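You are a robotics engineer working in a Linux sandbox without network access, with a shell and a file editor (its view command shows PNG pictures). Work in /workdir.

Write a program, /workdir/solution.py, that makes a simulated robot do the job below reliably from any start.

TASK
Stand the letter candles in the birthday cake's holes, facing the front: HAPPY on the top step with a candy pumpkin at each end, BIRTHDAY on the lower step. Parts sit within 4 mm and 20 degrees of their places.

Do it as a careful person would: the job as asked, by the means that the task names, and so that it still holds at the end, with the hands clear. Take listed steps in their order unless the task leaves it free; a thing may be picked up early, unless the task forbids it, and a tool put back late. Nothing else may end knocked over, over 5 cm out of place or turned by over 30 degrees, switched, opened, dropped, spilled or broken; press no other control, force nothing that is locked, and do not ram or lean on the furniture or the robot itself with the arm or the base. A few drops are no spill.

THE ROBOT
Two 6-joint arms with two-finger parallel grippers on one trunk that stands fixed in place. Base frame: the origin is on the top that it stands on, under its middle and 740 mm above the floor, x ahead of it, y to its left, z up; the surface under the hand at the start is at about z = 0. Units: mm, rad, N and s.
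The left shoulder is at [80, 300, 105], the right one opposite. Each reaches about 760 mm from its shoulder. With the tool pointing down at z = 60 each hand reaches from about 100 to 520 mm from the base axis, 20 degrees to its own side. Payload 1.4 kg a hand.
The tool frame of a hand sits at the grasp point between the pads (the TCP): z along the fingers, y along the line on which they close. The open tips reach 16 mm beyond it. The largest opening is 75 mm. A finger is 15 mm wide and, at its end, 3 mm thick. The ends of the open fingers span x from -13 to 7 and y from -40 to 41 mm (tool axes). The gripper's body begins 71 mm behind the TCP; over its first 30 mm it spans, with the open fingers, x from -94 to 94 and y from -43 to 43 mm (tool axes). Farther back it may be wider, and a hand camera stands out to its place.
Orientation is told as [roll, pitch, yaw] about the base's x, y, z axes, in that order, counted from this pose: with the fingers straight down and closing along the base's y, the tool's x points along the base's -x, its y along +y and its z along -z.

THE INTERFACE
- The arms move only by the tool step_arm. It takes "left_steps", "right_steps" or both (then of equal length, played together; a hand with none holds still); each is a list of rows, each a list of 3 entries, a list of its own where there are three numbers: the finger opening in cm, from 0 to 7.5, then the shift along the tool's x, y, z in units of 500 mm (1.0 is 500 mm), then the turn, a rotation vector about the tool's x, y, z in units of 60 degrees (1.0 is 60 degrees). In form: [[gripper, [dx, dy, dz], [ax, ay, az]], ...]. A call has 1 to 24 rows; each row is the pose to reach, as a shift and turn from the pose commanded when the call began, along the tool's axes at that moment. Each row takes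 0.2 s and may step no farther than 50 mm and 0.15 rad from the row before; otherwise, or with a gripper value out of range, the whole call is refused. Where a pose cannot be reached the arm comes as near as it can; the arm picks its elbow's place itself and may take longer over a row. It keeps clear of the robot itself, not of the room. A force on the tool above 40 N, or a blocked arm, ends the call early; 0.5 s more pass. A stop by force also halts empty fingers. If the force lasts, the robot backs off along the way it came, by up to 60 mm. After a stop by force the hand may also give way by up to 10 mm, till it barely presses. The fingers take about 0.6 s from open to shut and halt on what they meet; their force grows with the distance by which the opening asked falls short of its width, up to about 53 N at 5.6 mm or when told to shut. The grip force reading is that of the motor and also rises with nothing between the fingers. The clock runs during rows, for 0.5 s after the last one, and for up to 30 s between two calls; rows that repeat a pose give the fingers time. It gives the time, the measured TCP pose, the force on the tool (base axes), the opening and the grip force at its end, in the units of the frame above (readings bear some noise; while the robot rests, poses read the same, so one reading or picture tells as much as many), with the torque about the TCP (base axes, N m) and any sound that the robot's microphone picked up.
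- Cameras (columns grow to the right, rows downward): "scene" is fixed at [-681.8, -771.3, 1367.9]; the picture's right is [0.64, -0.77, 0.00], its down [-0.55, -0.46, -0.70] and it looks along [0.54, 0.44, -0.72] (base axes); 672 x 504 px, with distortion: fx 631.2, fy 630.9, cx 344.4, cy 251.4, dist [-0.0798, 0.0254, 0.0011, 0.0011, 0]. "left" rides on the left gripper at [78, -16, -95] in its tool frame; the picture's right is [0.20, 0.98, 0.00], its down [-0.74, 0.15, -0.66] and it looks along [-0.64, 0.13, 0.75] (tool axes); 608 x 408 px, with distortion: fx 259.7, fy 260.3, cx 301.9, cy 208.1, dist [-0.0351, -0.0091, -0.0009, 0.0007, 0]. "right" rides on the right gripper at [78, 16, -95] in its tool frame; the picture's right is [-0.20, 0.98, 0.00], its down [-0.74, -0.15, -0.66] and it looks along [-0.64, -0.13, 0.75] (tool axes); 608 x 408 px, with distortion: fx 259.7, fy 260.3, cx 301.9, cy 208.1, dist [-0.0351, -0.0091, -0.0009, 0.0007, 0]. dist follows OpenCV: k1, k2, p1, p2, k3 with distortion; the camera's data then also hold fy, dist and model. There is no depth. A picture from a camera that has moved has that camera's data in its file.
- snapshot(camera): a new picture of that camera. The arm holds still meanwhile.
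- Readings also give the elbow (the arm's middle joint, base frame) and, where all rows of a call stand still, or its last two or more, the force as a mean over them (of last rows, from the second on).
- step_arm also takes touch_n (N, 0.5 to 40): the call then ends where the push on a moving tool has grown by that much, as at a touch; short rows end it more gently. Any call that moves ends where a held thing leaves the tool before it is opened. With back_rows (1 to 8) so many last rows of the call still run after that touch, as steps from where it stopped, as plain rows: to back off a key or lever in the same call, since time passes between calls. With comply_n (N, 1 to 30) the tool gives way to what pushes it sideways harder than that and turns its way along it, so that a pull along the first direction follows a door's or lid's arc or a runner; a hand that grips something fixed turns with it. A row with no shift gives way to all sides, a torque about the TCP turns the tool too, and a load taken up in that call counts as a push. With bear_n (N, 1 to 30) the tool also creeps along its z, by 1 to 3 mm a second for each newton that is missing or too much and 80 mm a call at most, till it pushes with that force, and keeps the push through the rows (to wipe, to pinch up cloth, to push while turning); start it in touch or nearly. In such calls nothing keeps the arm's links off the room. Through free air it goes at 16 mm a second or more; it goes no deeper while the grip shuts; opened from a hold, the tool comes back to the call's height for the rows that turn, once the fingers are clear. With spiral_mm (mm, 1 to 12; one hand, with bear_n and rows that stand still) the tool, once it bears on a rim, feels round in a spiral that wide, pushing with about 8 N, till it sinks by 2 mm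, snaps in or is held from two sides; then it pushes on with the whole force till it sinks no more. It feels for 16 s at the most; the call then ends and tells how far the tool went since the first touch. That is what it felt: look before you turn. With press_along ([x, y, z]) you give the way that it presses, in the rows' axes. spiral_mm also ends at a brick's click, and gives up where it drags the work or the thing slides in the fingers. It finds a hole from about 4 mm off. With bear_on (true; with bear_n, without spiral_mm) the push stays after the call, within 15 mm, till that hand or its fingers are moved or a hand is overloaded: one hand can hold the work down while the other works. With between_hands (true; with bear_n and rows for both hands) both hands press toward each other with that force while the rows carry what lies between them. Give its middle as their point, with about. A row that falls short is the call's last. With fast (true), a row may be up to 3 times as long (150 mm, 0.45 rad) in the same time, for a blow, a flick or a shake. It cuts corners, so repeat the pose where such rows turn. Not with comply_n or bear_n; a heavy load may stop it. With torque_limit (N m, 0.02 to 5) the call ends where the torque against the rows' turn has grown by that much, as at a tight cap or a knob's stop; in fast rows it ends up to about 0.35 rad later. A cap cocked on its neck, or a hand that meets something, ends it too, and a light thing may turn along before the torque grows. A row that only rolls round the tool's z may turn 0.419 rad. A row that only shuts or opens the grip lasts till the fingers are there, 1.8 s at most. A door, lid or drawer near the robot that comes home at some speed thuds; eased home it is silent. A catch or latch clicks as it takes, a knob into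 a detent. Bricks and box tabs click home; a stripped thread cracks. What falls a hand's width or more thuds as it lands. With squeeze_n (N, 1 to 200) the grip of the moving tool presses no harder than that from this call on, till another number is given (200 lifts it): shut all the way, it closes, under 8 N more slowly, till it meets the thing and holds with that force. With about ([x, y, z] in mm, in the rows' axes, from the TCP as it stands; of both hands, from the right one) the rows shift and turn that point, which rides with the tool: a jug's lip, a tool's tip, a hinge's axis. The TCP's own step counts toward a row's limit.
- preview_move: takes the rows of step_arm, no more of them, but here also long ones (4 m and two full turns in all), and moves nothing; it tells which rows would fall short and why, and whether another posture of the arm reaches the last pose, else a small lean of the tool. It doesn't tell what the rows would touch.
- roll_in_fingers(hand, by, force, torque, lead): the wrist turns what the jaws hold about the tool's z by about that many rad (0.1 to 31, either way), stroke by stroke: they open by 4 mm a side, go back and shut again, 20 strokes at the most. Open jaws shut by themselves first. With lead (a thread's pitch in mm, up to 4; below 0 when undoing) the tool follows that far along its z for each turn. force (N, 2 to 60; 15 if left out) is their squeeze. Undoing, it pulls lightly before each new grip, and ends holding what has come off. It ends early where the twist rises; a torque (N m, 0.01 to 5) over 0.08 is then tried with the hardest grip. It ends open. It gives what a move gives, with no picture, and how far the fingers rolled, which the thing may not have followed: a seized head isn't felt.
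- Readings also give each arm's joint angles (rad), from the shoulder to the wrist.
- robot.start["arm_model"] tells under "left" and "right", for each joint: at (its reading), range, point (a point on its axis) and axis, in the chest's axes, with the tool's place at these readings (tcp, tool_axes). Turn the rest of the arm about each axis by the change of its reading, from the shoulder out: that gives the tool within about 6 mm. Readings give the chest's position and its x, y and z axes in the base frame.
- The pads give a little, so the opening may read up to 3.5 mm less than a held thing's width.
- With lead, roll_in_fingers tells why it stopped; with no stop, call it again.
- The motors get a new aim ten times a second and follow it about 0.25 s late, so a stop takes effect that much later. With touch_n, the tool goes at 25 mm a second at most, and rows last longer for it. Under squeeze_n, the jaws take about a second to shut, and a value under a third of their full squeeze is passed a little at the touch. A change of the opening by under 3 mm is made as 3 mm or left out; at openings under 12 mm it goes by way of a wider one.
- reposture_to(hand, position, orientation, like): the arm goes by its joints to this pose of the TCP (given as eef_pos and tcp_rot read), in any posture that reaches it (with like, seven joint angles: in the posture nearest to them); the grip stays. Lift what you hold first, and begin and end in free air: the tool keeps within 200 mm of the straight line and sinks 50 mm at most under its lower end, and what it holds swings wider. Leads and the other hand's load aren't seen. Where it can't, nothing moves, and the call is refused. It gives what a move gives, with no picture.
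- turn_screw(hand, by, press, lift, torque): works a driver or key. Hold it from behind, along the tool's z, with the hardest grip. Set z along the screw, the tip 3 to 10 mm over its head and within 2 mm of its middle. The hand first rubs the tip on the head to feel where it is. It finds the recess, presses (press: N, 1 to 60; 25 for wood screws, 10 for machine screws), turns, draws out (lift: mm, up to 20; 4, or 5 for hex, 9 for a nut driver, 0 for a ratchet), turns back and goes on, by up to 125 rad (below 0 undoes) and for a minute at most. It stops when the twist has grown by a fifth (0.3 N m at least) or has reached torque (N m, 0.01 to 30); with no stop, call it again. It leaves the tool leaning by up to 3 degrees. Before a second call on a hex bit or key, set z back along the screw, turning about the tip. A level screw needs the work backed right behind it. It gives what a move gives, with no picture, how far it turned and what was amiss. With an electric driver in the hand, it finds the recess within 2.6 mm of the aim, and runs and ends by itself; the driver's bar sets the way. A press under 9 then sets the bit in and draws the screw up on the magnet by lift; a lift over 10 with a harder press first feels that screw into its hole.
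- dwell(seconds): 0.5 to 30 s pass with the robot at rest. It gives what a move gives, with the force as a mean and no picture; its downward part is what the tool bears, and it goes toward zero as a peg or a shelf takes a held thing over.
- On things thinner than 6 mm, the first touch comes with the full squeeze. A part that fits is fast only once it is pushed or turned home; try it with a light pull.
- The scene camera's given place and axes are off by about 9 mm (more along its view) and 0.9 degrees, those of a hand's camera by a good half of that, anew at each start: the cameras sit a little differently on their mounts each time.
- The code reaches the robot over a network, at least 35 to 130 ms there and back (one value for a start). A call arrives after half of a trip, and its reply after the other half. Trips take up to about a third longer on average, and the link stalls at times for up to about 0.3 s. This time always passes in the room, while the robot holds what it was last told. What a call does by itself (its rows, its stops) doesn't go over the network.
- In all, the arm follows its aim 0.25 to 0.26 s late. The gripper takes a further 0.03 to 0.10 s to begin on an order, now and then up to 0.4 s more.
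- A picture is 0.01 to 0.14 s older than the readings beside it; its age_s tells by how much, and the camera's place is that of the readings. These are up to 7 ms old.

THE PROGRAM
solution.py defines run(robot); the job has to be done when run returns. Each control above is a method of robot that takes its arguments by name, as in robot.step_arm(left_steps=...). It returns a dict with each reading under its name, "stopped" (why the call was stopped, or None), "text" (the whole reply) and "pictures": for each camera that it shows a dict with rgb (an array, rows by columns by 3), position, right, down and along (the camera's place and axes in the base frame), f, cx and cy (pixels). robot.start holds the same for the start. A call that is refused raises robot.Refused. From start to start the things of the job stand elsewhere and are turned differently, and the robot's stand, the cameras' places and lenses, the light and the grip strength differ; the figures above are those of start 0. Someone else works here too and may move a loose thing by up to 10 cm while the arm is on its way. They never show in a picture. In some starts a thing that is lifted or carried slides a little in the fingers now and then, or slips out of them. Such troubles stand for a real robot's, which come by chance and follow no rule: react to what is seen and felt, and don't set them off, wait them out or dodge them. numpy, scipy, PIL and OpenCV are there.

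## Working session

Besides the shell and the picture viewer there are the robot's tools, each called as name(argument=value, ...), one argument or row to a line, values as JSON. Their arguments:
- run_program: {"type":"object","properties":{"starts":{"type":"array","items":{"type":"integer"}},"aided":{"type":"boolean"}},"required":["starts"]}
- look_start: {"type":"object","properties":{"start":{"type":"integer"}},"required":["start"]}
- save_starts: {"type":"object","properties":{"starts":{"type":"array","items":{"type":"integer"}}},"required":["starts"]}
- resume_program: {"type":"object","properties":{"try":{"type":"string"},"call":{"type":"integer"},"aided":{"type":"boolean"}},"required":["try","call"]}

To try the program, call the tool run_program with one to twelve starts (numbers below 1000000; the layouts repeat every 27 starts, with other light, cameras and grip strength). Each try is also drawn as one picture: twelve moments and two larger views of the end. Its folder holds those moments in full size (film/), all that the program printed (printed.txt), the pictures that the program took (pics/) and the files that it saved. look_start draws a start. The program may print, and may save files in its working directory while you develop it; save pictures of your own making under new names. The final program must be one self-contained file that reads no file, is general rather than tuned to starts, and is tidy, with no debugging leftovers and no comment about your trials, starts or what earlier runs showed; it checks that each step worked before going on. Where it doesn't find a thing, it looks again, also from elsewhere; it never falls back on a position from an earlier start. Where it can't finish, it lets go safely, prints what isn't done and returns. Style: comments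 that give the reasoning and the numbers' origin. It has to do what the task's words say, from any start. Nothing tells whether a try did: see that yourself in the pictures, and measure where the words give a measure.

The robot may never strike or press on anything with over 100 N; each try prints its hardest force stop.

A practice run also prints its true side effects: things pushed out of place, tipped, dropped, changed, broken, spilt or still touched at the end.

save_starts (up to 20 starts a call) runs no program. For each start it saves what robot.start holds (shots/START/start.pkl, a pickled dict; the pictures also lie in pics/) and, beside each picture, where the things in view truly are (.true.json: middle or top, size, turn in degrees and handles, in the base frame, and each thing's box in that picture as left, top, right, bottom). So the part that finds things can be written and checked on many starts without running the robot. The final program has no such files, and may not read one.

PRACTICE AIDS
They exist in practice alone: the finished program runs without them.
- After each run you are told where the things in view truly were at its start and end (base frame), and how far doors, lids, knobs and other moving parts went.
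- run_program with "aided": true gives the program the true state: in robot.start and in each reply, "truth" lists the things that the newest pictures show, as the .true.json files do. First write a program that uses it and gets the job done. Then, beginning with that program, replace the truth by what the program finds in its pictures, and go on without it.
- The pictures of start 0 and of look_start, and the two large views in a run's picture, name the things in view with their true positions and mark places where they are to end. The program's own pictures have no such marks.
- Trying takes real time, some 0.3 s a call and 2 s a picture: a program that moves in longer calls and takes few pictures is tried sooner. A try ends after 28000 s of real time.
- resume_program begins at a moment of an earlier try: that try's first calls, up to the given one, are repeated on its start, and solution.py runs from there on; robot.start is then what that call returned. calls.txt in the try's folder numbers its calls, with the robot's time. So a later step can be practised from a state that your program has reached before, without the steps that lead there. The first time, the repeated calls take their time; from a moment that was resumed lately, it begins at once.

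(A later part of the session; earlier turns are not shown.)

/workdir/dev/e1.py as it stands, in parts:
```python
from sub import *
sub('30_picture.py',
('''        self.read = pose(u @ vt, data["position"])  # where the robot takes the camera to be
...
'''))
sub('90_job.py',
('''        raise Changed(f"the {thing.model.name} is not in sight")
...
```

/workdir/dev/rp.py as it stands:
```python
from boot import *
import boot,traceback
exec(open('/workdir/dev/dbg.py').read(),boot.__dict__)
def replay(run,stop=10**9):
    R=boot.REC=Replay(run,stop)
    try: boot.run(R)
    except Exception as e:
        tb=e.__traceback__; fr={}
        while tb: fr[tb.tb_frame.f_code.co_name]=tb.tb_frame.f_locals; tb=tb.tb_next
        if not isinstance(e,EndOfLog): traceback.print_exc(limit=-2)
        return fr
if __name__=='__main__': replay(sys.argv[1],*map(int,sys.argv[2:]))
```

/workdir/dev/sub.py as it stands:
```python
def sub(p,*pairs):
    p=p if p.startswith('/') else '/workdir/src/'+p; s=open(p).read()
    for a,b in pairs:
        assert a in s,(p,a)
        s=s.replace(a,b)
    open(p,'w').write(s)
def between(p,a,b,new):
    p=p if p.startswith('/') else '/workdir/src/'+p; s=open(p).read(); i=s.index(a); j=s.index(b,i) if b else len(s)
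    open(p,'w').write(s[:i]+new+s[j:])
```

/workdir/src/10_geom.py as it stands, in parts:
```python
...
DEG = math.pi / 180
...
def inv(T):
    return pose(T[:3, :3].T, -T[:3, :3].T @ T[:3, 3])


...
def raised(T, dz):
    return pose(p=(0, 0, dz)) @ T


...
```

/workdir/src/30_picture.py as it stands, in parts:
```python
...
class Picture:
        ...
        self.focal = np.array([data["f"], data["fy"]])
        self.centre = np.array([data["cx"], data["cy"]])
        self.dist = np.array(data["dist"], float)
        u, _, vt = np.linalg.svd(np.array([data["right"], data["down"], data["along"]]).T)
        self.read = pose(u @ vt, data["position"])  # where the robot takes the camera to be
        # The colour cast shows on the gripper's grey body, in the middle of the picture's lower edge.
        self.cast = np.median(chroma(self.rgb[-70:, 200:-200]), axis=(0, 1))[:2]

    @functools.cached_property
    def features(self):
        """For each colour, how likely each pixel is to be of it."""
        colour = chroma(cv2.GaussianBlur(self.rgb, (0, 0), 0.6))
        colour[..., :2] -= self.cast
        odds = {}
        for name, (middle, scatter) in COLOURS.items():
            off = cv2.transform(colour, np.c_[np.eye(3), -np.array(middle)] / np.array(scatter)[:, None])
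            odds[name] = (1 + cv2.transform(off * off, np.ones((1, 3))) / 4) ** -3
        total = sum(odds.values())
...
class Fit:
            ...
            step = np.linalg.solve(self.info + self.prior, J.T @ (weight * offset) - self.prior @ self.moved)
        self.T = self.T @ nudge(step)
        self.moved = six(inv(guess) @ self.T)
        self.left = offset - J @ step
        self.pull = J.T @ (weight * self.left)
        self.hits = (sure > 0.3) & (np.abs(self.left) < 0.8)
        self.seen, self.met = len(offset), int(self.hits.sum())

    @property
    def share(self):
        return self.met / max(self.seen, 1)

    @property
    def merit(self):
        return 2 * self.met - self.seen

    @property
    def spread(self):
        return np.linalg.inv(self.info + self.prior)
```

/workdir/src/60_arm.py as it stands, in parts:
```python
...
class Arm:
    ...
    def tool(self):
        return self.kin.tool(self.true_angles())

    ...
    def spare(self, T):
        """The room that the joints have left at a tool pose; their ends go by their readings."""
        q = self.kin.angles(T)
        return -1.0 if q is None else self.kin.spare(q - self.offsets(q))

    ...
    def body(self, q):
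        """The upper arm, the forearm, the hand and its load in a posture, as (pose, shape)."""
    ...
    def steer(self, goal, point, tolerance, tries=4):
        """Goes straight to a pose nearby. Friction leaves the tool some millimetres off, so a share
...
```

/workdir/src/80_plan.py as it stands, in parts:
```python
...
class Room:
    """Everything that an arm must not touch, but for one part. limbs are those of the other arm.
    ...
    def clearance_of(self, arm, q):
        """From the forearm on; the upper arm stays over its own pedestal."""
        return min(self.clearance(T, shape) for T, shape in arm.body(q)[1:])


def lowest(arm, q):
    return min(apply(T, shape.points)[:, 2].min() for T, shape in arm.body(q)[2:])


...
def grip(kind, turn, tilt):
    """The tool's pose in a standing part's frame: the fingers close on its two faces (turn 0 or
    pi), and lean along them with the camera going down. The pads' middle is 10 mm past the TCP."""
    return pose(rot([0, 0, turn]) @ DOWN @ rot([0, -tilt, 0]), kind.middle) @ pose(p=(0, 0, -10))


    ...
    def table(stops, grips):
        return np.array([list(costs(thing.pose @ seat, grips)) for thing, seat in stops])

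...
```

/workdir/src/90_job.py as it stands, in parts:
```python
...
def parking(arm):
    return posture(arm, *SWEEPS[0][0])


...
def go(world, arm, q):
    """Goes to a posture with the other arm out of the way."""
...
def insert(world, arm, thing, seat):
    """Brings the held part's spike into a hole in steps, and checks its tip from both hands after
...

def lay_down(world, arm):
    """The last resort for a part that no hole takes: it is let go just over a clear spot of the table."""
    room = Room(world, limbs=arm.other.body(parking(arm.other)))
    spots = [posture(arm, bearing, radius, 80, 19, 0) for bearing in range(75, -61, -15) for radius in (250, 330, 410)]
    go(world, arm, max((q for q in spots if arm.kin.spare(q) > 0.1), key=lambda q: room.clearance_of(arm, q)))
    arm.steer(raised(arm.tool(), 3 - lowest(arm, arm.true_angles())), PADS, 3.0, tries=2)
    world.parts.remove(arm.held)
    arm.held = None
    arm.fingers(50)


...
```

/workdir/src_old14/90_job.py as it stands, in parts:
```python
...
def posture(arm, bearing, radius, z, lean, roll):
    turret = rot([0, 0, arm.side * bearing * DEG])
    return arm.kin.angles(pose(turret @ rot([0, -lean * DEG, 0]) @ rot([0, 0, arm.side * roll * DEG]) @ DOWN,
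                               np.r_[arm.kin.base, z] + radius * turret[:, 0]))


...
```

```bash
cd /workdir; awk 'NR%4==1' /tmp/mon.txt | head -16; tail -n 4 runs/023_*/printed.txt | cut -c1-200 | grep -v '^ *$'; tail -8 runs/023_start106/calls.txt | cut -c1-200; ls runs/023_start106/film
```

```text
18:01:41 327 3657 0.07
18:02:01 314 3670 0.05
18:02:21 313 3670 0.03
18:02:42 313 3671 0.02
18:03:02 312 3671 0.02
18:03:22 313 3671 0.01
18:03:42 614 3370 0.30
18:04:02 645 3338 0.27
18:04:22 748 3236 0.20
18:04:42 851 3133 0.22
18:05:02 867 3117 0.22
18:05:22 906 3077 0.29
18:05:43 893 3091 0.64
18:06:03 894 3090 0.52
18:06:23 893 3091 0.37
18:06:43 916 3067 0.27
==> runs/023_start106/printed.txt <==
    confirm H 75/86 [-0.1  0.4 -0.6] [-0.4  0.3 -1. ]
[40]  closed width 8.5 miss [-0.1 -0.2 -0.3] y -0.5
calls 56 real 244 cpu 47 peak MB 376
==> runs/023_start82/printed.txt <==
    confirm H 75/85 [-1.   0.  -0.6] [-0.2  0.4  1.4]
[43]  closed width 8.7 miss [ 0.3 -0.7  0.8] y 0.4
calls 59 real 371 cpu 40 peak MB 378
48 107.9 s step_arm
49 113.5 s step_arm
50 114.4 s step_arm
51 115.8 s step_arm
52 117.1 s step_arm
53 117.2 s snapshot
54 122.7 s step_arm
55 123.7 s step_arm
00_0s.png
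01_7s.png
02_19s.png
03_25s.png
04_31s.png
05_55s.png
06_83s.png
07_94s.png
08_99s.png
09_105s.png
10_123s.png
11_124s.png
```

View /workdir/runs/023_start106/film.png

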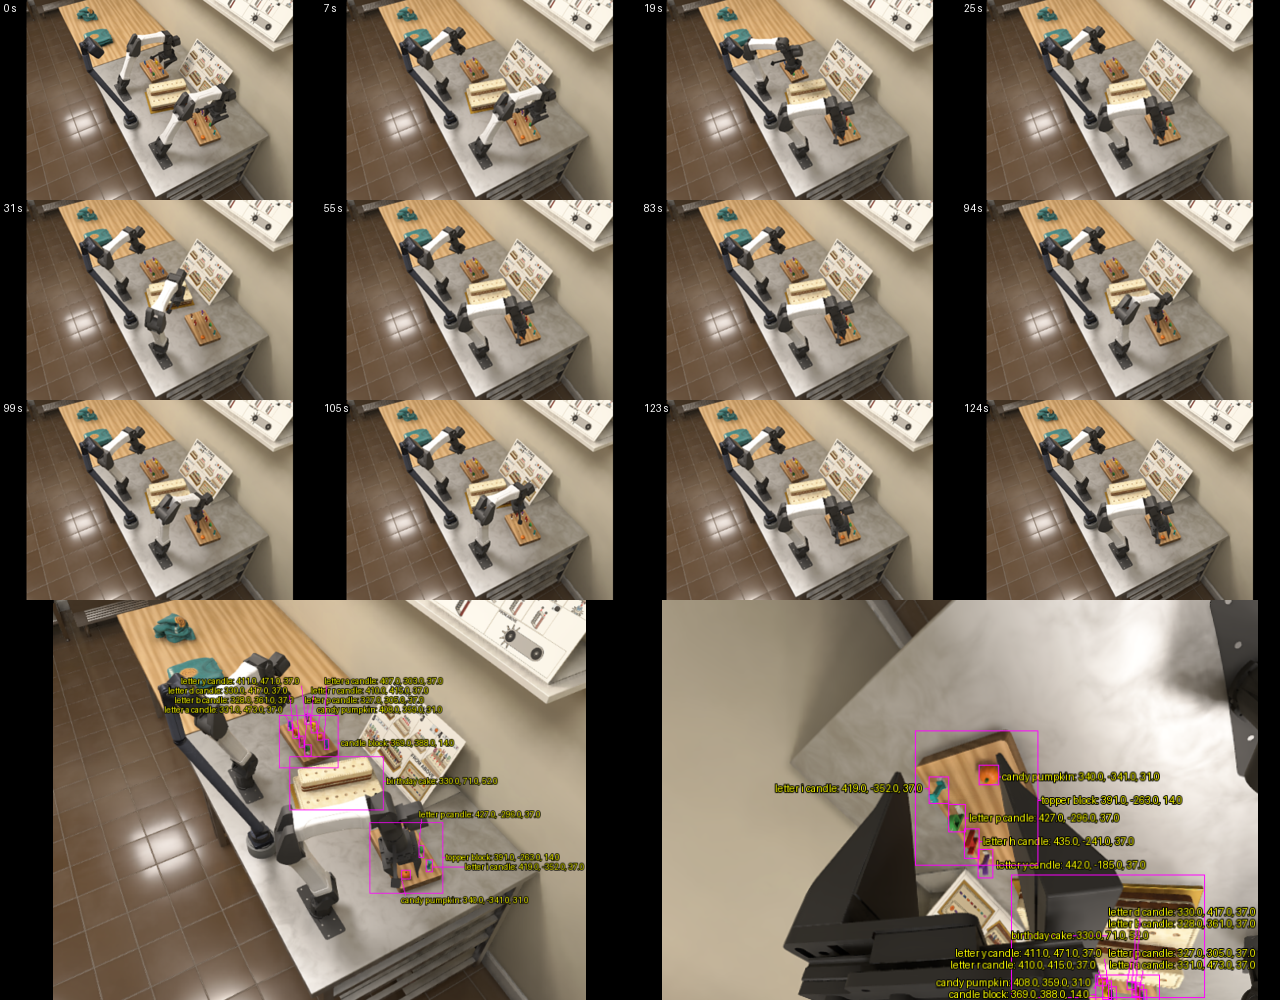

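```bash
cd /workdir/dev; cat > /tmp/e2.py <<'E'
import sys; sys.path.insert(0,'/workdir/dev')
from sub import *
sub('30_picture.py',('''    @functools.cached_property
    def features(self):''','''    @property
    @functools.lru_cache(maxsize=4)  # they take 18 MB, and at most four pictures are compared at a time
    def features(self):'''))
between('90_job.py','def lay_down(','    arm.steer(raised(arm.tool()','''def lay_down(world, arm):
    """The last resort for a part that no hole takes: it is let go just over a clear spot of the table.
    The table is sure to reach only as far to the sides as the blocks stand."""
    room = Room(world, limbs=arm.other.body(parking(arm.other)))
    spots = [posture(arm, bearing, radius, 80, 19, roll) for bearing in range(-90, 46, 15)
             for radius in (150, 200, 250) for roll in (-90, 0, 90)]
    spots = [q for q in spots if arm.kin.spare(q) > 0.1 and abs(arm.kin.tool(q)[1, 3]) < 400]
    go(world, arm, max(spots, key=lambda q: room.clearance_of(arm, q)))
''')
E
python /tmp/e2.py; OMP_NUM_THREADS=1 python mem.py 022_start88 130; cat > /tmp/t.py <<'E'
import sys; sys.path.insert(0,'/workdir/dev')
from rp import *
import io,contextlib
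for run in ('022_start88','022_start87','021_start20','021_start5'):
    with contextlib.redirect_stdout(io.StringIO()): fr=replay(run,50)
    w=fr['run']['world']
    for arm in w.arms:
        arm.held=w.parts[0]; keep=arm.held.local; arm.held.local=inv(grip(Letter,0,20*DEG))
        room = Room(w, limbs=arm.other.body(parking(arm.other)))
        spots = [posture(arm, bearing, radius, 80, 19, roll) for bearing in range(-90, 46, 15) for radius in (150, 200, 250) for roll in (-90, 0, 90)]
        spots = [q for q in spots if arm.kin.spare(q) > 0.1 and abs(arm.kin.tool(q)[1, 3]) < 400]
        q=max(spots, key=lambda q: room.clearance_of(arm, q)); print(run,arm.name,len(spots),arm.kin.tool(q)[:3,3],room.clearance_of(arm,q),lowest(arm,q)); arm.held.local=keep; arm.held=None
E
OMP_NUM_THREADS=1 python /tmp/t.py
```

```text
bare [10, 3]
imports [87, 41]
15 [234, 183] 8
30 [263, 210] 33
45 [263, 210] 33
60 [263, 192] 34
75 [263, 195] 41
90 [263, 199] 45
105 [263, 199] 45
120 [263, 199] 47
end [263, 199] 52
022_start88 left 75 [201.4 158.7  80. ] 32.33945062681957 32.33945062681957
022_start88 right 78 [ 233.2 -199.9   80. ] 32.33945062681957 32.33945062681957
022_start87 left 78 [201.5 158.6  80. ] 32.33945062681953 32.33945062681953
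022_start87 right 75 [ 160.1 -126.8   80. ] 32.339450626819655 32.339450626819655
021_start20 left 76 [160.  126.8  80. ] 32.33945062681963 32.33945062681963
021_start20 right 76 [ 233.2 -200.    80. ] 32.33945062681963 32.33945062681963
021_start5 left 75 [201.6 158.7  80. ] 32.33945062681949 32.33945062681949
021_start5 right 78 [ 233.4 -199.9   80. ] 32.33945062681956 32.33945062681956
```

run_program(
  starts=[133,134,120,108,110,111,112,117,118,109],
  aided=false,
)

```text
start 133: the program ran to its end; ended at 1754 s after 1195 calls; force stops 0; side effects: none; picture: runs/024_start133/film.png
truly, at the start (base frame, mm): birthday cake middle [330.0, 71.0, 52.0], turned -14.0 degrees; candy pumpkin middle [408.0, 359.0, 31.0], turned -84.0 degrees; letter h candle middle [355.0, -230.0, 37.0], turned -107.0 degrees; letter a candle middle [331.0, 473.0, 37.0], turned -88.0 degrees; letter p candle middle [427.0, -296.0, 37.0], turned -102.0 degrees; letter p candle middle [327.0, 305.0, 37.0], turned -81.0 degrees; letter y candle middle [442.0, -185.0, 37.0], turned -91.0 degrees; candy pumpkin middle [340.0, -341.0, 31.0], turned -107.0 degrees; letter b candle middle [328.0, 361.0, 37.0], turned -88.0 degrees; letter i candle middle [419.0, -352.0, 37.0], turned -102.0 degrees; letter r candle middle [410.0, 415.0, 37.0], turned -81.0 degrees; letter t candle middle [363.0, -174.0, 37.0], turned -91.0 degrees; letter h candle middle [435.0, -241.0, 37.0], turned -107.0 degrees; letter d candle middle [330.0, 417.0, 37.0], turned -88.0 degrees; letter a candle middle [407.0, 303.0, 37.0], turned -95.0 degrees; letter y candle middle [411.0, 471.0, 37.0], turned -81.0 degrees
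truly, at the end (base frame, mm): birthday cake middle [330.0, 71.0, 52.0], turned -14.0 degrees; candy pumpkin middle [440.0, 87.0, 110.0], turned -6.0 degrees; letter h candle middle [274.0, 128.0, 117.0], turned -14.0 degrees; letter a candle middle [305.0, 119.0, 117.0], turned -14.0 degrees; letter p candle middle [338.0, 111.0, 117.0], turned -14.0 degrees; letter p candle middle [371.0, 103.0, 117.0], turned -14.0 degrees; letter y candle middle [434.0, 0.0, 71.0], turned -14.0 degrees; candy pumpkin middle [241.0, 135.0, 110.0], turned -173.0 degrees; letter b candle middle [202.0, 56.0, 71.0], turned -14.0 degrees; letter i candle middle [237.0, 48.0, 71.0], turned -13.0 degrees; letter r candle middle [268.0, 41.0, 71.0], turned -14.0 degrees; letter t candle middle [304.0, 32.0, 71.0], turned -14.0 degrees; letter h candle middle [337.0, 24.0, 71.0], turned -14.0 degrees; letter d candle middle [369.0, 14.0, 71.0], turned -14.0 degrees; letter a candle middle [402.0, 8.0, 71.0], turned -14.0 degrees; letter y candle middle [405.0, 96.0, 117.0], turned -14.0 degrees

start 134: the program ran to its end; ended at 1685 s after 1156 calls; force stops 1, the hardest at 40 N; side effects: none; picture: runs/024_start134/film.png
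truly, at the start (base frame, mm): birthday cake middle [284.0, -75.0, 52.0], turned -93.0 degrees; candy pumpkin middle [400.0, 240.0, 31.0], turned -85.0 degrees; letter h candle middle [293.0, -362.0, 37.0], turned -121.0 degrees; letter a candle middle [325.0, 356.0, 37.0], turned -89.0 degrees; letter p candle middle [347.0, -444.0, 37.0], turned -116.0 degrees; letter p candle middle [318.0, 188.0, 37.0], turned -82.0 degrees; letter y candle middle [389.0, -340.0, 37.0], turned -105.0 degrees; candy pumpkin middle [251.0, -466.0, 31.0], turned -121.0 degrees; letter b candle middle [320.0, 244.0, 37.0], turned -89.0 degrees; letter i candle middle [326.0, -496.0, 37.0], turned -116.0 degrees; letter r candle middle [402.0, 296.0, 37.0], turned -82.0 degrees; letter t candle middle [314.0, -310.0, 37.0], turned -105.0 degrees; letter h candle middle [368.0, -392.0, 37.0], turned -121.0 degrees; letter d candle middle [322.0, 300.0, 37.0], turned -89.0 degrees; letter a candle middle [398.0, 184.0, 37.0], turned -96.0 degrees; letter y candle middle [405.0, 352.0, 37.0], turned -82.0 degrees
truly, at the end (base frame, mm): birthday cake middle [285.0, -75.0, 52.0], turned -93.0 degrees; candy pumpkin middle [333.0, 23.0, 111.0], turned -84.0 degrees; letter h candle middle [330.0, -8.0, 117.0], turned -90.0 degrees; letter a candle middle [234.0, -159.0, 71.0], turned -94.0 degrees; letter p candle middle [326.0, -110.0, 117.0], turned -98.0 degrees; letter p candle middle [326.0, -76.0, 117.0], turned -92.0 degrees; letter y candle middle [324.0, -145.0, 117.0], turned -95.0 degrees; candy pumpkin middle [322.0, -179.0, 110.0], turned 15.0 degrees; letter b candle middle [247.0, 48.0, 71.0], turned -91.0 degrees; letter i candle middle [247.0, 11.0, 71.0], turned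 -93.0 degrees; letter r candle middle [243.0, -20.0, 71.0], turned -90.0 degrees; letter t candle middle [242.0, -55.0, 71.0], turned -94.0 degrees; letter h candle middle [238.0, -89.0, 71.0], turned -94.0 degrees; letter d candle middle [237.0, -121.0, 71.0], turned -93.0 degrees; letter a candle middle [328.0, -42.0, 117.0], turned -93.0 degrees; letter y candle middle [233.0, -192.0, 71.0], turned -94.0 degrees

start 120: the program ran to its end; ended at 1883 s after 1251 calls; force stops 0; side effects: none; picture: runs/024_start120/film.png
truly, at the start (base frame, mm): birthday cake middle [178.0, 25.0, 52.0], turned -90.0 degrees; candy pumpkin middle [255.0, 350.0, 31.0], turned -77.0 degrees; letter h candle middle [189.0, -284.0, 37.0], turned -82.0 degrees; letter a candle middle [163.0, 452.0, 37.0], turned -81.0 degrees; letter p candle middle [281.0, -314.0, 37.0], turned -77.0 degrees; letter p candle middle [182.0, 285.0, 37.0], turned -74.0 degrees; letter y candle middle [249.0, -207.0, 37.0], turned -66.0 degrees; candy pumpkin middle [221.0, -391.0, 31.0], turned -82.0 degrees; letter b candle middle [176.0, 341.0, 37.0], turned -81.0 degrees; letter i candle middle [297.0, -368.0, 37.0], turned -77.0 degrees; letter r candle middle [249.0, 405.0, 37.0], turned -74.0 degrees; letter t candle middle [173.0, -230.0, 37.0], turned -66.0 degrees; letter h candle middle [265.0, -261.0, 37.0], turned -82.0 degrees; letter d candle middle [169.0, 397.0, 37.0], turned -81.0 degrees; letter a candle middle [261.0, 294.0, 37.0], turned -88.0 degrees; letter y candle middle [243.0, 461.0, 37.0], turned -74.0 degrees
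truly, at the end (base frame, mm): birthday cake middle [178.0, 26.0, 52.0], turned -90.0 degrees; candy pumpkin middle [219.0, 129.0, 111.0], turned -80.0 degrees; letter h candle middle [219.0, 95.0, 117.0], turned -89.0 degrees; letter a candle middle [219.0, 61.0, 117.0], turned -86.0 degrees; letter p candle middle [219.0, 27.0, 117.0], turned -85.0 degrees; letter p candle middle [219.0, -7.0, 117.0], turned -86.0 degrees; letter y candle middle [132.0, -92.0, 71.0], turned -90.0 degrees; candy pumpkin middle [219.0, -75.0, 111.0], turned -11.0 degrees; letter b candle middle [135.0, 147.0, 71.0], turned -102.0 degrees; letter i candle middle [135.0, 112.0, 71.0], turned -94.0 degrees; letter r candle middle [135.0, 78.0, 71.0], turned -98.0 degrees; letter t candle middle [134.0, 41.0, 71.0], turned -90.0 degrees; letter h candle middle [133.0, 10.0, 71.0], turned -90.0 degrees; letter d candle middle [134.0, -24.0, 71.0], turned -90.0 degrees; letter a candle middle [132.0, -61.0, 71.0], turned -91.0 degrees; letter y candle middle [218.0, -44.0, 117.0], turned -92.0 degrees

start 108: the program ran to its end; ended at 1407 s after 1020 calls; force stops 0; side effects: none; picture: runs/024_start108/film.png
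truly, at the start (base frame, mm): birthday cake middle [266.0, -16.0, 52.0], turned -91.0 degrees; candy pumpkin middle [357.0, 258.0, 31.0], turned -82.0 degrees; letter h candle middle [287.0, -302.0, 37.0], turned -109.0 degrees; letter a candle middle [275.0, 369.0, 37.0], turned -86.0 degrees; letter p candle middle [357.0, -370.0, 37.0], turned -104.0 degrees; letter p candle middle [278.0, 201.0, 37.0], turned -79.0 degrees; letter y candle middle [375.0, -260.0, 37.0], turned -93.0 degrees; candy pumpkin middle [268.0, -412.0, 31.0], turned -109.0 degrees; letter b candle middle [277.0, 257.0, 37.0], turned -86.0 degrees; letter i candle middle [347.0, -426.0, 37.0], turned -104.0 degrees; letter r candle middle [356.0, 314.0, 37.0], turned -79.0 degrees; letter t candle middle [297.0, -246.0, 37.0], turned -93.0 degrees; letter h candle middle [366.0, -315.0, 37.0], turned -109.0 degrees; letter d candle middle [276.0, 313.0, 37.0], turned -86.0 degrees; letter a candle middle [358.0, 202.0, 37.0], turned -93.0 degrees; letter y candle middle [355.0, 370.0, 37.0], turned -79.0 degrees
truly, at the end (base frame, mm): birthday cake middle [266.0, -15.0, 52.0], turned -91.0 degrees; candy pumpkin middle [311.0, 87.0, 111.0], turned -57.0 degrees; letter h candle middle [311.0, 53.0, 117.0], turned -96.0 degrees; letter a candle middle [307.0, 18.0, 117.0], turned -94.0 degrees; letter p candle middle [308.0, -49.0, 117.0], turned -95.0 degrees; letter p candle middle [307.0, -15.0, 117.0], turned -87.0 degrees; letter y candle middle [306.0, -86.0, 117.0], turned -93.0 degrees; candy pumpkin middle [307.0, -119.0, 110.0], turned 47.0 degrees; letter b candle middle [225.0, 106.0, 71.0], turned -103.0 degrees; letter i candle middle [225.0, 72.0, 71.0], turned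 -100.0 degrees; letter r candle middle [224.0, 38.0, 71.0], turned -103.0 degrees; letter t candle middle [221.0, 1.0, 71.0], turned -93.0 degrees; letter h candle middle [220.0, -31.0, 71.0], turned -92.0 degrees; letter d candle middle [221.0, -64.0, 71.0], turned -91.0 degrees; letter a candle middle [219.0, -101.0, 71.0], turned -91.0 degrees; letter y candle middle [220.0, -132.0, 71.0], turned -91.0 degrees

start 110: the program ran to its end; ended at 1567 s after 1081 calls; force stops 0; side effects: none; picture: runs/024_start110/film.png
truly, at the start (base frame, mm): birthday cake middle [222.0, 26.0, 52.0], turned -93.0 degrees; candy pumpkin middle [314.0, 347.0, 31.0], turned -86.0 degrees; letter h candle middle [226.0, -256.0, 37.0], turned -97.0 degrees; letter a candle middle [240.0, 463.0, 37.0], turned -90.0 degrees; letter p candle middle [308.0, -309.0, 37.0], turned -92.0 degrees; letter p candle middle [231.0, 295.0, 37.0], turned -83.0 degrees; letter y candle middle [304.0, -198.0, 37.0], turned -81.0 degrees; candy pumpkin middle [230.0, -368.0, 31.0], turned -97.0 degrees; letter b candle middle [234.0, 351.0, 37.0], turned -90.0 degrees; letter i candle middle [309.0, -365.0, 37.0], turned -92.0 degrees; letter r candle middle [317.0, 403.0, 37.0], turned -83.0 degrees; letter t candle middle [224.0, -200.0, 37.0], turned -81.0 degrees; letter h candle middle [306.0, -253.0, 37.0], turned -97.0 degrees; letter d candle middle [237.0, 407.0, 37.0], turned -90.0 degrees; letter a candle middle [311.0, 291.0, 37.0], turned -97.0 degrees; letter y candle middle [319.0, 459.0, 37.0], turned -83.0 degrees
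truly, at the end (base frame, mm): birthday cake middle [222.0, 26.0, 52.0], turned -93.0 degrees; candy pumpkin middle [270.0, 125.0, 111.0], turned -12.0 degrees; letter h candle middle [267.0, 93.0, 117.0], turned -93.0 degrees; letter a candle middle [265.0, 56.0, 117.0], turned -94.0 degrees; letter p candle middle [263.0, -9.0, 117.0], turned -94.0 degrees; letter p candle middle [265.0, 25.0, 117.0], turned -95.0 degrees; letter y candle middle [259.0, -43.0, 117.0], turned -94.0 degrees; candy pumpkin middle [259.0, -77.0, 110.0], turned 31.0 degrees; letter b candle middle [187.0, 149.0, 71.0], turned -98.0 degrees; letter i candle middle [185.0, 112.0, 71.0], turned -93.0 degrees; letter r candle middle [183.0, 81.0, 71.0], turned -93.0 degrees; letter t candle middle [178.0, 46.0, 71.0], turned -94.0 degrees; letter h candle middle [177.0, 10.0, 71.0], turned -94.0 degrees; letter d candle middle [175.0, -22.0, 71.0], turned -93.0 degrees; letter a candle middle [174.0, -57.0, 71.0], turned -93.0 degrees; letter y candle middle [171.0, -91.0, 71.0], turned -93.0 degrees

start 111: the program ran to its end; ended at 1715 s after 1113 calls; force stops 0; side effects: none; picture: runs/024_start111/film.png
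truly, at the start (base frame, mm): birthday cake middle [333.0, 19.0, 52.0], turned -23.0 degrees; candy pumpkin middle [419.0, 317.0, 31.0], turned -78.0 degrees; letter h candle middle [322.0, -290.0, 37.0], turned -79.0 degrees; letter a candle middle [331.0, 422.0, 37.0], turned -82.0 degrees; letter p candle middle [416.0, -314.0, 37.0], turned -74.0 degrees; letter p candle middle [344.0, 255.0, 37.0], turned -75.0 degrees; letter y candle middle [377.0, -209.0, 37.0], turned -63.0 degrees; candy pumpkin middle [361.0, -395.0, 31.0], turned -79.0 degrees; letter b candle middle [339.0, 311.0, 37.0], turned -82.0 degrees; letter i candle middle [436.0, -367.0, 37.0], turned -74.0 degrees; letter r candle middle [415.0, 373.0, 37.0], turned -75.0 degrees; letter t candle middle [302.0, -237.0, 37.0], turned -63.0 degrees; letter h candle middle [397.0, -262.0, 37.0], turned -79.0 degrees; letter d candle middle [335.0, 367.0, 37.0], turned -82.0 degrees; letter a candle middle [424.0, 261.0, 37.0], turned -89.0 degrees; letter y candle middle [410.0, 429.0, 37.0], turned -75.0 degrees
truly, at the end (base frame, mm): birthday cake middle [334.0, 19.0, 52.0], turned -23.0 degrees; candy pumpkin middle [443.0, 18.0, 110.0], turned -15.0 degrees; letter h candle middle [286.0, 85.0, 117.0], turned -23.0 degrees; letter a candle middle [394.0, -55.0, 71.0], turned -23.0 degrees; letter p candle middle [380.0, 45.0, 117.0], turned -23.0 degrees; letter p candle middle [348.0, 58.0, 117.0], turned -22.0 degrees; letter y candle middle [425.0, -67.0, 71.0], turned -23.0 degrees; candy pumpkin middle [256.0, 96.0, 111.0], turned 15.0 degrees; letter b candle middle [205.0, 24.0, 71.0], turned -23.0 degrees; letter i candle middle [240.0, 11.0, 71.0], turned -22.0 degrees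; letter r candle middle [268.0, -2.0, 71.0], turned -23.0 degrees; letter t candle middle [301.0, -17.0, 71.0], turned -23.0 degrees; letter h candle middle [332.0, -28.0, 71.0], turned -23.0 degrees; letter d candle middle [363.0, -42.0, 71.0], turned -23.0 degrees; letter a candle middle [317.0, 72.0, 117.0], turned -23.0 degrees; letter y candle middle [411.0, 31.0, 117.0], turned -23.0 degrees

start 112: the program ran to its end; ended at 2042 s after 1298 calls; force stops 0; side effects: none; picture: runs/024_start112/film.png
truly, at the start (base frame, mm): birthday cake middle [327.0, 21.0, 52.0], turned 90.0 degrees; candy pumpkin middle [425.0, 349.0, 31.0], turned -66.0 degrees; letter h candle middle [351.0, -273.0, 37.0], turned -107.0 degrees; letter a candle middle [316.0, 433.0, 37.0], turned -70.0 degrees; letter p candle middle [422.0, -340.0, 37.0], turned -102.0 degrees; letter p candle middle [365.0, 272.0, 37.0], turned -63.0 degrees; letter y candle middle [438.0, -230.0, 37.0], turned -91.0 degrees; candy pumpkin middle [334.0, -384.0, 31.0], turned -107.0 degrees; letter b candle middle [349.0, 326.0, 37.0], turned -70.0 degrees; letter i candle middle [414.0, -396.0, 37.0], turned -102.0 degrees; letter r candle middle [409.0, 403.0, 37.0], turned -63.0 degrees; letter t candle middle [359.0, -218.0, 37.0], turned -91.0 degrees; letter h candle middle [430.0, -285.0, 37.0], turned -107.0 degrees; letter d candle middle [332.0, 380.0, 37.0], turned -70.0 degrees; letter a candle middle [441.0, 295.0, 37.0], turned -77.0 degrees; letter y candle middle [393.0, 456.0, 37.0], turned -63.0 degrees
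truly, at the end (base frame, mm): birthday cake middle [327.0, 21.0, 52.0], turned 90.0 degrees; candy pumpkin middle [284.0, 124.0, 110.0], turned -171.0 degrees; letter h candle middle [284.0, -45.0, 117.0], turned 90.0 degrees; letter a candle middle [285.0, -14.0, 117.0], turned 91.0 degrees; letter p candle middle [284.0, 54.0, 117.0], turned 88.0 degrees; letter p candle middle [284.0, 20.0, 117.0], turned 86.0 degrees; letter y candle middle [283.0, 90.0, 117.0], turned 90.0 degrees; candy pumpkin middle [284.0, -82.0, 111.0], turned -100.0 degrees; letter b candle middle [372.0, -99.0, 71.0], turned 95.0 degrees; letter i candle middle [372.0, -62.0, 71.0], turned 92.0 degrees; letter r candle middle [371.0, -31.0, 71.0], turned 90.0 degrees; letter t candle middle [370.0, 3.0, 71.0], turned 89.0 degrees; letter h candle middle [370.0, 39.0, 71.0], turned 90.0 degrees; letter d candle middle [372.0, 74.0, 71.0], turned 90.0 degrees; letter a candle middle [371.0, 108.0, 71.0], turned 90.0 degrees; letter y candle middle [371.0, 139.0, 71.0], turned 90.0 degrees

start 117: the program ran to its end; ended at 1854 s after 1293 calls; force stops 0; side effects: none; picture: runs/024_start117/film.png
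truly, at the start (base frame, mm): birthday cake middle [338.0, 119.0, 52.0], turned -92.0 degrees; candy pumpkin middle [397.0, 442.0, 31.0], turned -89.0 degrees; letter h candle middle [311.0, -189.0, 37.0], turned -85.0 degrees; letter a candle middle [330.0, 562.0, 37.0], turned -93.0 degrees; letter p candle middle [402.0, -223.0, 37.0], turned -80.0 degrees; letter p candle middle [311.0, 395.0, 37.0], turned -86.0 degrees; letter y candle middle [374.0, -115.0, 37.0], turned -69.0 degrees; candy pumpkin middle [339.0, -297.0, 31.0], turned -85.0 degrees; letter b candle middle [318.0, 451.0, 37.0], turned -93.0 degrees; letter i candle middle [416.0, -277.0, 37.0], turned -80.0 degrees; letter r candle middle [403.0, 497.0, 37.0], turned -86.0 degrees; letter t candle middle [297.0, -135.0, 37.0], turned -69.0 degrees; letter h candle middle [388.0, -169.0, 37.0], turned -85.0 degrees; letter d candle middle [324.0, 506.0, 37.0], turned -93.0 degrees; letter y candle middle [410.0, 553.0, 37.0], turned -86.0 degrees; topper block middle [356.0, -206.0, 14.0], turned -76.0 degrees
truly, at the end (base frame, mm): birthday cake middle [338.0, 120.0, 52.0], turned -92.0 degrees; candy pumpkin middle [382.0, 221.0, 110.0], turned -131.0 degrees; letter h candle middle [383.0, 185.0, 117.0], turned -91.0 degrees; letter a candle middle [383.0, 152.0, 117.0], turned -91.0 degrees; letter p candle middle [379.0, 120.0, 117.0], turned -92.0 degrees; letter p candle middle [378.0, 86.0, 117.0], turned -90.0 degrees; letter y candle middle [290.0, 2.0, 71.0], turned -92.0 degrees; candy pumpkin middle [377.0, 17.0, 111.0], turned 17.0 degrees; letter b candle middle [297.0, 241.0, 71.0], turned -92.0 degrees; letter i candle middle [298.0, 206.0, 71.0], turned -91.0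 degrees; letter r candle middle [296.0, 173.0, 71.0], turned -92.0 degrees; letter t candle middle [293.0, 139.0, 71.0], turned -92.0 degrees; letter h candle middle [293.0, 105.0, 71.0], turned -92.0 degrees; letter d candle middle [292.0, 71.0, 71.0], turned -92.0 degrees; letter a candle middle [292.0, 36.0, 71.0], turned -91.0 degrees; letter y candle middle [377.0, 49.0, 117.0], turned -96.0 degrees

start 118: the program ran to its end; ended at 1638 s after 1109 calls; force stops 0; side effects: none; picture: runs/024_start118/film.png
truly, at the start (base frame, mm): birthday cake middle [284.0, 31.0, 52.0], turned -90.0 degrees; candy pumpkin middle [298.0, 310.0, 31.0], turned -87.0 degrees; letter h candle middle [226.0, -286.0, 37.0], turned -82.0 degrees; letter a candle middle [225.0, 427.0, 37.0], turned -91.0 degrees; letter p candle middle [319.0, -316.0, 37.0], turned -77.0 degrees; letter p candle middle [214.0, 260.0, 37.0], turned -84.0 degrees; letter y candle middle [286.0, -209.0, 37.0], turned -66.0 degrees; candy pumpkin middle [259.0, -393.0, 31.0], turned -82.0 degrees; letter b candle middle [218.0, 315.0, 37.0], turned -91.0 degrees; letter i candle middle [336.0, -369.0, 37.0], turned -77.0 degrees; letter r candle middle [302.0, 366.0, 37.0], turned -84.0 degrees; letter t candle middle [210.0, -232.0, 37.0], turned -66.0 degrees; letter h candle middle [303.0, -262.0, 37.0], turned -82.0 degrees; letter d candle middle [222.0, 371.0, 37.0], turned -91.0 degrees; letter a candle middle [294.0, 254.0, 37.0], turned -98.0 degrees; letter y candle middle [305.0, 422.0, 37.0], turned -84.0 degrees
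truly, at the end (base frame, mm): birthday cake middle [284.0, 32.0, 52.0], turned -90.0 degrees; candy pumpkin middle [326.0, 132.0, 111.0], turned -81.0 degrees; letter h candle middle [328.0, 100.0, 117.0], turned -91.0 degrees; letter a candle middle [327.0, 64.0, 117.0], turned -90.0 degrees; letter p candle middle [325.0, -1.0, 117.0], turned -89.0 degrees; letter p candle middle [325.0, 33.0, 117.0], turned -89.0 degrees; letter y candle middle [327.0, -38.0, 117.0], turned -90.0 degrees; candy pumpkin middle [326.0, -69.0, 111.0], turned 5.0 degrees; letter b candle middle [239.0, 152.0, 71.0], turned -90.0 degrees; letter i candle middle [240.0, 117.0, 71.0], turned -91.0 degrees; letter r candle middle [239.0, 84.0, 71.0], turned -90.0 degrees; letter t candle middle [240.0, 47.0, 71.0], turned -90.0 degrees; letter h candle middle [240.0, 14.0, 71.0], turned -90.0 degrees; letter d candle middle [240.0, -18.0, 71.0], turned -89.0 degrees; letter a candle middle [240.0, -53.0, 71.0], turned -90.0 degrees; letter y candle middle [241.0, -89.0, 71.0], turned -90.0 degrees

start 109: the program ran to its end; ended at 1080 s after 684 calls; force stops 0; side effects: none; picture: runs/024_start109/film.png
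truly, at the start (base frame, mm): birthday cake middle [380.0, 25.0, 52.0], turned -86.0 degrees; candy pumpkin middle [403.0, 349.0, 30.0], turned 42.0 degrees; letter h candle middle [352.0, -284.0, 37.0], turned -93.0 degrees; letter a candle middle [313.0, 444.0, 37.0], turned -74.0 degrees; letter p candle middle [438.0, -331.0, 37.0], turned -88.0 degrees; letter p candle middle [350.0, 280.0, 37.0], turned -67.0 degrees; letter y candle middle [426.0, -220.0, 37.0], turned -77.0 degrees; candy pumpkin middle [364.0, -395.0, 31.0], turned -93.0 degrees; letter b candle middle [338.0, 335.0, 37.0], turned -74.0 degrees; letter i candle middle [444.0, -387.0, 37.0], turned -88.0 degrees; letter r candle middle [404.0, 407.0, 37.0], turned -67.0 degrees; letter t candle middle [347.0, -228.0, 37.0], turned -77.0 degrees; letter h candle middle [432.0, -276.0, 37.0], turned -93.0 degrees; letter d candle middle [326.0, 389.0, 37.0], turned -74.0 degrees; letter a candle middle [428.0, 298.0, 37.0], turned -81.0 degrees; letter y candle middle [391.0, 462.0, 37.0], turned -67.0 degrees
truly, at the end (base frame, mm): birthday cake middle [380.0, 25.0, 52.0], turned -86.0 degrees; candy pumpkin middle [392.0, 338.0, 30.0], turned 58.0 degrees; letter h candle middle [419.0, 98.0, 117.0], turned -87.0 degrees; letter a candle middle [296.0, 413.0, 37.0], turned -56.0 degrees; letter p candle middle [424.0, -4.0, 117.0], turned -87.0 degrees; letter p candle middle [423.0, 30.0, 117.0], turned -87.0 degrees; letter y candle middle [425.0, -38.0, 117.0], turned -87.0 degrees; candy pumpkin middle [416.0, 129.0, 111.0], turned 20.0 degrees; letter b candle middle [349.0, 314.0, 37.0], turned -56.0 degrees; letter i candle middle [444.0, -387.0, 37.0], turned -88.0 degrees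; letter r candle middle [392.0, 402.0, 37.0], turned -46.0 degrees; letter t candle middle [347.0, -228.0, 37.0], turned -77.0 degrees; letter h candle middle [432.0, -275.0, 37.0], turned -93.0 degrees; letter d candle middle [323.0, 363.0, 37.0], turned -61.0 degrees; letter a candle middle [419.0, 64.0, 117.0], turned -86.0 degrees; letter y candle middle [365.0, 451.0, 37.0], turned -50.0 degrees
```

```bash
cd /workdir/runs; ls 024_start133 024_start133/film; sort -k2 -n /tmp/mon2.txt | tail -1; for d in 024*; do echo "== $d"; grep -E "Trying|Stopped|Not done|All 15|FLIP|calls |Trace|Error" $d/printed.txt | cut -c1-200; grep -h "sink" $d/printed.txt | awk '{if ($4>5.5) print}' | tr '\n' ';'; done
```

```text
024_start133:
calls.txt
film
film.png
log.pkl
notes.pkl
pics
printed.txt
solution.py

024_start133/film:
00_0s.png
01_49s.png
02_135s.png
03_189s.png
04_297s.png
05_408s.png
06_626s.png
07_861s.png
08_1063s.png
09_1245s.png
10_1534s.png
11_1754s.png
19:14:25 2544 1440 1.60
== 024_start108
All 15 parts stand in their holes.
calls 1021 real 3682 cpu 325 peak MB 266
[725] sink 13 6.0;== 024_start109
Trying again: the pumpkin does not show where it stood
Trying again: the pumpkin has slipped out of the fingers
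Trying again: the left arm was stopped: stopped in row 2 (left hand): the held thing left the tool; the commanded pose is now the measured one
Traceback (most recent call last):
AttributeError: 'NoneType' object has no attribute 'kind'
calls 685 real 3538 cpu 265 peak MB 263
== 024_start110
Trying again: the Y stands otherwise than planned
All 15 parts stand in their holes.
calls 1082 real 4113 cpu 369 peak MB 266
== 024_start111
Trying again: the right arm was stopped: out of reach
All 15 parts stand in their holes.
calls 1114 real 4641 cpu 380 peak MB 266
== 024_start112
Trying again: the T stands otherwise than planned
Trying again: the cake is out of sight
Trying again: the cake is out of sight
All 15 parts stand in their holes.
calls 1299 real 4857 cpu 421 peak MB 269
== 024_start117
All 15 parts stand in their holes.
calls 1294 real 4654 cpu 422 peak MB 269
== 024_start118
All 15 parts stand in their holes.
calls 1110 real 4410 cpu 362 peak MB 267
== 024_start120
All 15 parts stand in their holes.
calls 1252 real 4815 cpu 432 peak MB 270
== 024_start133
Trying again: the pumpkin stands otherwise than planned
All 15 parts stand in their holes.
calls 1196 real 4717 cpu 393 peak MB 270
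== 024_start134
Trying again: the left arm was stopped: stopped in row 2 (left hand): the force on the tool passed its limit at 40 N (the readings are from after the stop); the commanded pose is now the measured one
Trying again: the left arm can't reach
Trying again: the block is out of sight
All 15 parts stand in their holes.
calls 1157 real 4280 cpu 377 peak MB 267
```

```bash
cd /workdir/runs; grep -n -B32 -A22 "^Traceback" 024_start109/printed.txt | cut -c1-190 | grep -v "^[0-9]*- *$"; echo ======; grep -n -B16 -A40 "passed its limit" 024_start134/printed.txt | cut -c1-190
```

```text
256-[602] sink 6 2.3
257-[603] sink 3 1.7
258-[611] look left cake:178/182@379,30,-86
259-    confirm pumpkin 67/68 [-0.9 -0.4  0.5] [ 1.2 -1.9 -0. ]
260-[611] MOVE hole 0 pumpkin cost 11.6 left tilt 20 cake [-102.   42.  108.] 0
261-[615] look left cake:56/60@379,30,-86
262-    confirm pumpkin 58/70 [ 0.5  0.  -0.1] [0.2 0.  0. ]
263-[623] look left cake:28/28@379,30,-86
264-    confirm pumpkin 53/70 [ 0.9  0.2 -1. ] [-0.3 -0.4  0. ]
265-[629]  closed width 24.6 miss [-0.5  0.5 -0.6] y -0.1
266-[640] look left cake:114/116@379,30,-86
267-[642] watch 232.726000007559 [226.1  19.2 185.3]
268-[643] look right cake:88/94@379,30,-86
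269-[653] look left cake:71/75@379,30,-86
270-[654] look right cake:90/95@379,30,-86
271-      hold turn -3.1 shift [-0.4 -0.5] left [-0.4 -1.2] [654] h12 steer [-0.5 -0.8  0.4] tip [ 1.7  0.3 11.3] doubt 0.2 F 0.9
272-[658] look left cake:76/78@379,30,-86
273-[659] look right cake:88/95@379,30,-86
274-      hold turn -3.1 shift [-0.4 -0.5] left [-0.5 -1.4] [659] h5 steer [-0.4  0.1  1.1] tip [-0.8  0.9  3.7] doubt 0.1 F 1.8
275-[664] look left cake:73/77@379,30,-86
276-[665] look right cake:88/95@379,30,-86
277-      hold turn -3.5 shift [-0.4 -0.6] left [-0.2 -1.1] [665] h5 steer [ 0.9 -0.9  1. ] tip [-0.8 -0.5  4.8] doubt 0.2 F 1.3
278-[671] look left cake:76/78@379,30,-86
279-[672] look right cake:87/93@379,30,-86
280-      hold turn -3.7 shift [-0.5 -0.4] left [-1.  -0.8] [672] h-2 steer [ 0.2 -0.1  0.8] tip [ 1.  -0.7 -3.5] doubt 0.2 F 1.6
281-[673] sink 13 2.1
282-[674] sink 10 -1.0
283-[675] sink 8 2.0
284-[676] sink 6 -0.1
285-[677] sink 3 -3.1
286-[684] look right cake:81/87@379,30,-86
287-    confirm pumpkin 60/67 [0.8 0.7 0.6] [-1.5  2.2 -0. ]
288:Traceback (most recent call last):
289-  File "solution.py", line 1987, in run
290-    try: _run(REC)
291-         ~~~~^^^^^
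292-  File "solution.py", line 1925, in run
293-    fill(world, hole)
294-    ~~~~^^^^^^^^^^^^^
295-  File "solution.py", line 1896, in fill
296-    move = not filled(world, hole) and choose_move(world, hole)
297-                                       ~~~~~~~~~~~^^^^^^^^^^^^^
298-  File "solution.py", line 1552, in choose_move
299-    DBG("move", hole, part, cost, move)
300-    ~~~^^^^^^^^^^^^^^^^^^^^^^^^^^^^^^^^
301-  File "solution.py", line 1957, in DBG
302-    print(f'[{_n()}] MOVE hole {hole} {p.kind.name} cost {cost:.1f}',*((mv[0].name,'tilt %.0f'%(math.acos(min(1,-mv[1][2,2]))/DEG),mv[2].model.name,mv[3][:3,3],round(yaw_of(mv[3])/DEG)) 
303-                                       ^^^^^^
304-AttributeError: 'NoneType' object has no attribute 'kind'
306-calls 685 real 3538 cpu 265 peak MB 263
======
185-[447] look right cake:73/79@282,-80,-95
186-[448] look left cake:104/112@282,-79,-95 block:61/73@371,264,86
187-      hold turn -2.4 shift [ 1.3 -1.2] left [-1.  -0.2] [448] h-2 steer [-0.2  0.5  0.1] tip [ 0.7  0.1 -1.9] doubt 0.3 F 1.6
188-[449] sink 13 2.8
189-[450] sink 10 1.7
190-[451] sink 8 2.1
191-[452] sink 6 -1.1
192-[453] sink 3 2.6
193-[460] look left cake:99/107@282,-79,-95 block:65/73@371,264,86
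194-    confirm pumpkin 58/65 [-0.4  0.4  0.4] [-0.7 -0.7 -0. ]
195-[460] MOVE hole 7 B cost 10.0 left tilt 20 cake [-119.  -44.   62.] 0
196-[463] look left block:73/75@371,264,86
197-    confirm B 93/125 [0.6 0.9 0.4] [ 0.9 -0.5  2.4]
198-[468] look left block:73/76@371,264,86
199-    confirm B 87/106 [ 0.5 -0.4 -0.7] [-0.4 -0.2 -1.2]
200-[474]  closed width 8.7 miss [-0.   0.2  0.2] y -0.0
201:Trying again: the left arm was stopped: stopped in row 2 (left hand): the force on the tool passed its limit at 40 N (the readings are from after the stop); the commanded pose is now the
202-[479] MOVE hole 7 B cost 10.0 left tilt 20 cake [-119.  -44.   62.] 0
203-[481] look left cake:126/128@282,-79,-95
204-[482] watch 349.4190793699781 [ -18.4 -112.   225.7]
205-[483] look right cake:83/101@283,-79,-95
206-[494] look left cake:64/67@283,-79,-95
207-[495] look right cake:81/101@283,-79,-95
208-      hold turn -1.3 shift [-0.1  6.5] left [-1.3 -2.1] [495] h12 steer [ 0.5 -0.2  0.4] tip [ 1.4 -1.   4. ] doubt 1.0 F -2.6
209-[500] look left cake:64/66@283,-79,-95
210-[501] look right cake:85/101@283,-79,-95
211-      hold turn -1.4 shift [ 1.2 11.8] left [-1.5 -1.4] [501] h5 steer [-0.   0.8 -0.2] tip [2.2 0.8 0.5] doubt 0.2 F -3.5
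212-[505] look left cake:61/63@283,-79,-95
213-[506] look right cake:82/101@283,-79,-95
214-      hold turn -1.4 shift [ 1.3 11.9] left [-1.6 -1.6] [506] h5 steer [-0.5 -0.1 -0.3] tip [ 0.2 -0.2  5.4] doubt 0.1 F -2.3
215-[513] look left cake:65/66@283,-80,-95
216-[514] look right cake:83/99@283,-80,-95
217-      hold turn -1.5 shift [ 1.4 12. ] left [-1.3 -1.2] [514] h-2 steer [-0.   0.4  0.7] tip [ 0.4  0.3 -3.1] doubt 0.1 F -1.2
218-[515] sink 13 3.3
219-[516] sink 10 3.1
220-[517] sink 8 0.9
221-[518] sink 6 1.6
222-[519] sink 3 2.7
223-[527] look right cake:79/93@283,-80,-95
224-    confirm B 104/115 [-0.4 -0.6  0.8] [-0.3 -0.6  2.4]
225-[527] MOVE hole 8 I cost 10.8 right tilt 26 cake [-85. -44.  62.] 0
226-[530] look right block:113/117@309,-408,66
227-    confirm I 70/75 [-0.4  0.6 -0.2] [ 0.6 -0.3 -0.9]
228-[535] look right block:103/112@309,-408,67
229-    confirm I 60/71 [-0.4 -0.2 -0.4] [-0.4 -0.3  4. ]
230-[543]  closed width 8.1 miss [-0.1 -0.3 -0.7] y 0.4
231-[552] look right cake:35/36@283,-80,-95
232-[553] watch 236.5462097472481 [123.5 178.1 173.6]
233-[554] look left cake:109/117@283,-79,-95 block:101/117@371,264,86
234-[563] look right cake:31/31@283,-79,-95
235-[564] look left cake:99/108@283,-79,-95 block:104/117@371,264,86
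236-      hold turn -0.9 shift [ 1.2 -0.4] left [-0.7 -0.6] [564] h12 steer [ 0.3 -0.5 -0.1] tip [ 0.6 -0.4 13.2] doubt 0.3 F -0.8
237-[569] look right cake:31/31@283,-79,-95
238-[570] look left cake:101/108@283,-79,-95 block:108/117@371,264,86
239-      hold turn -0.5 shift [ 1.3 -0.6] left [-0.7 -0.6] [570] h5 steer [-1.5 -2.  -0.2] tip [-2.1  1.5  5.5] doubt 0.3 F 1.3
240-[574] look right cake:30/30@283,-79,-95
241-[575] look left cake:99/107@283,-79,-95 block:104/116@370,264,86
```

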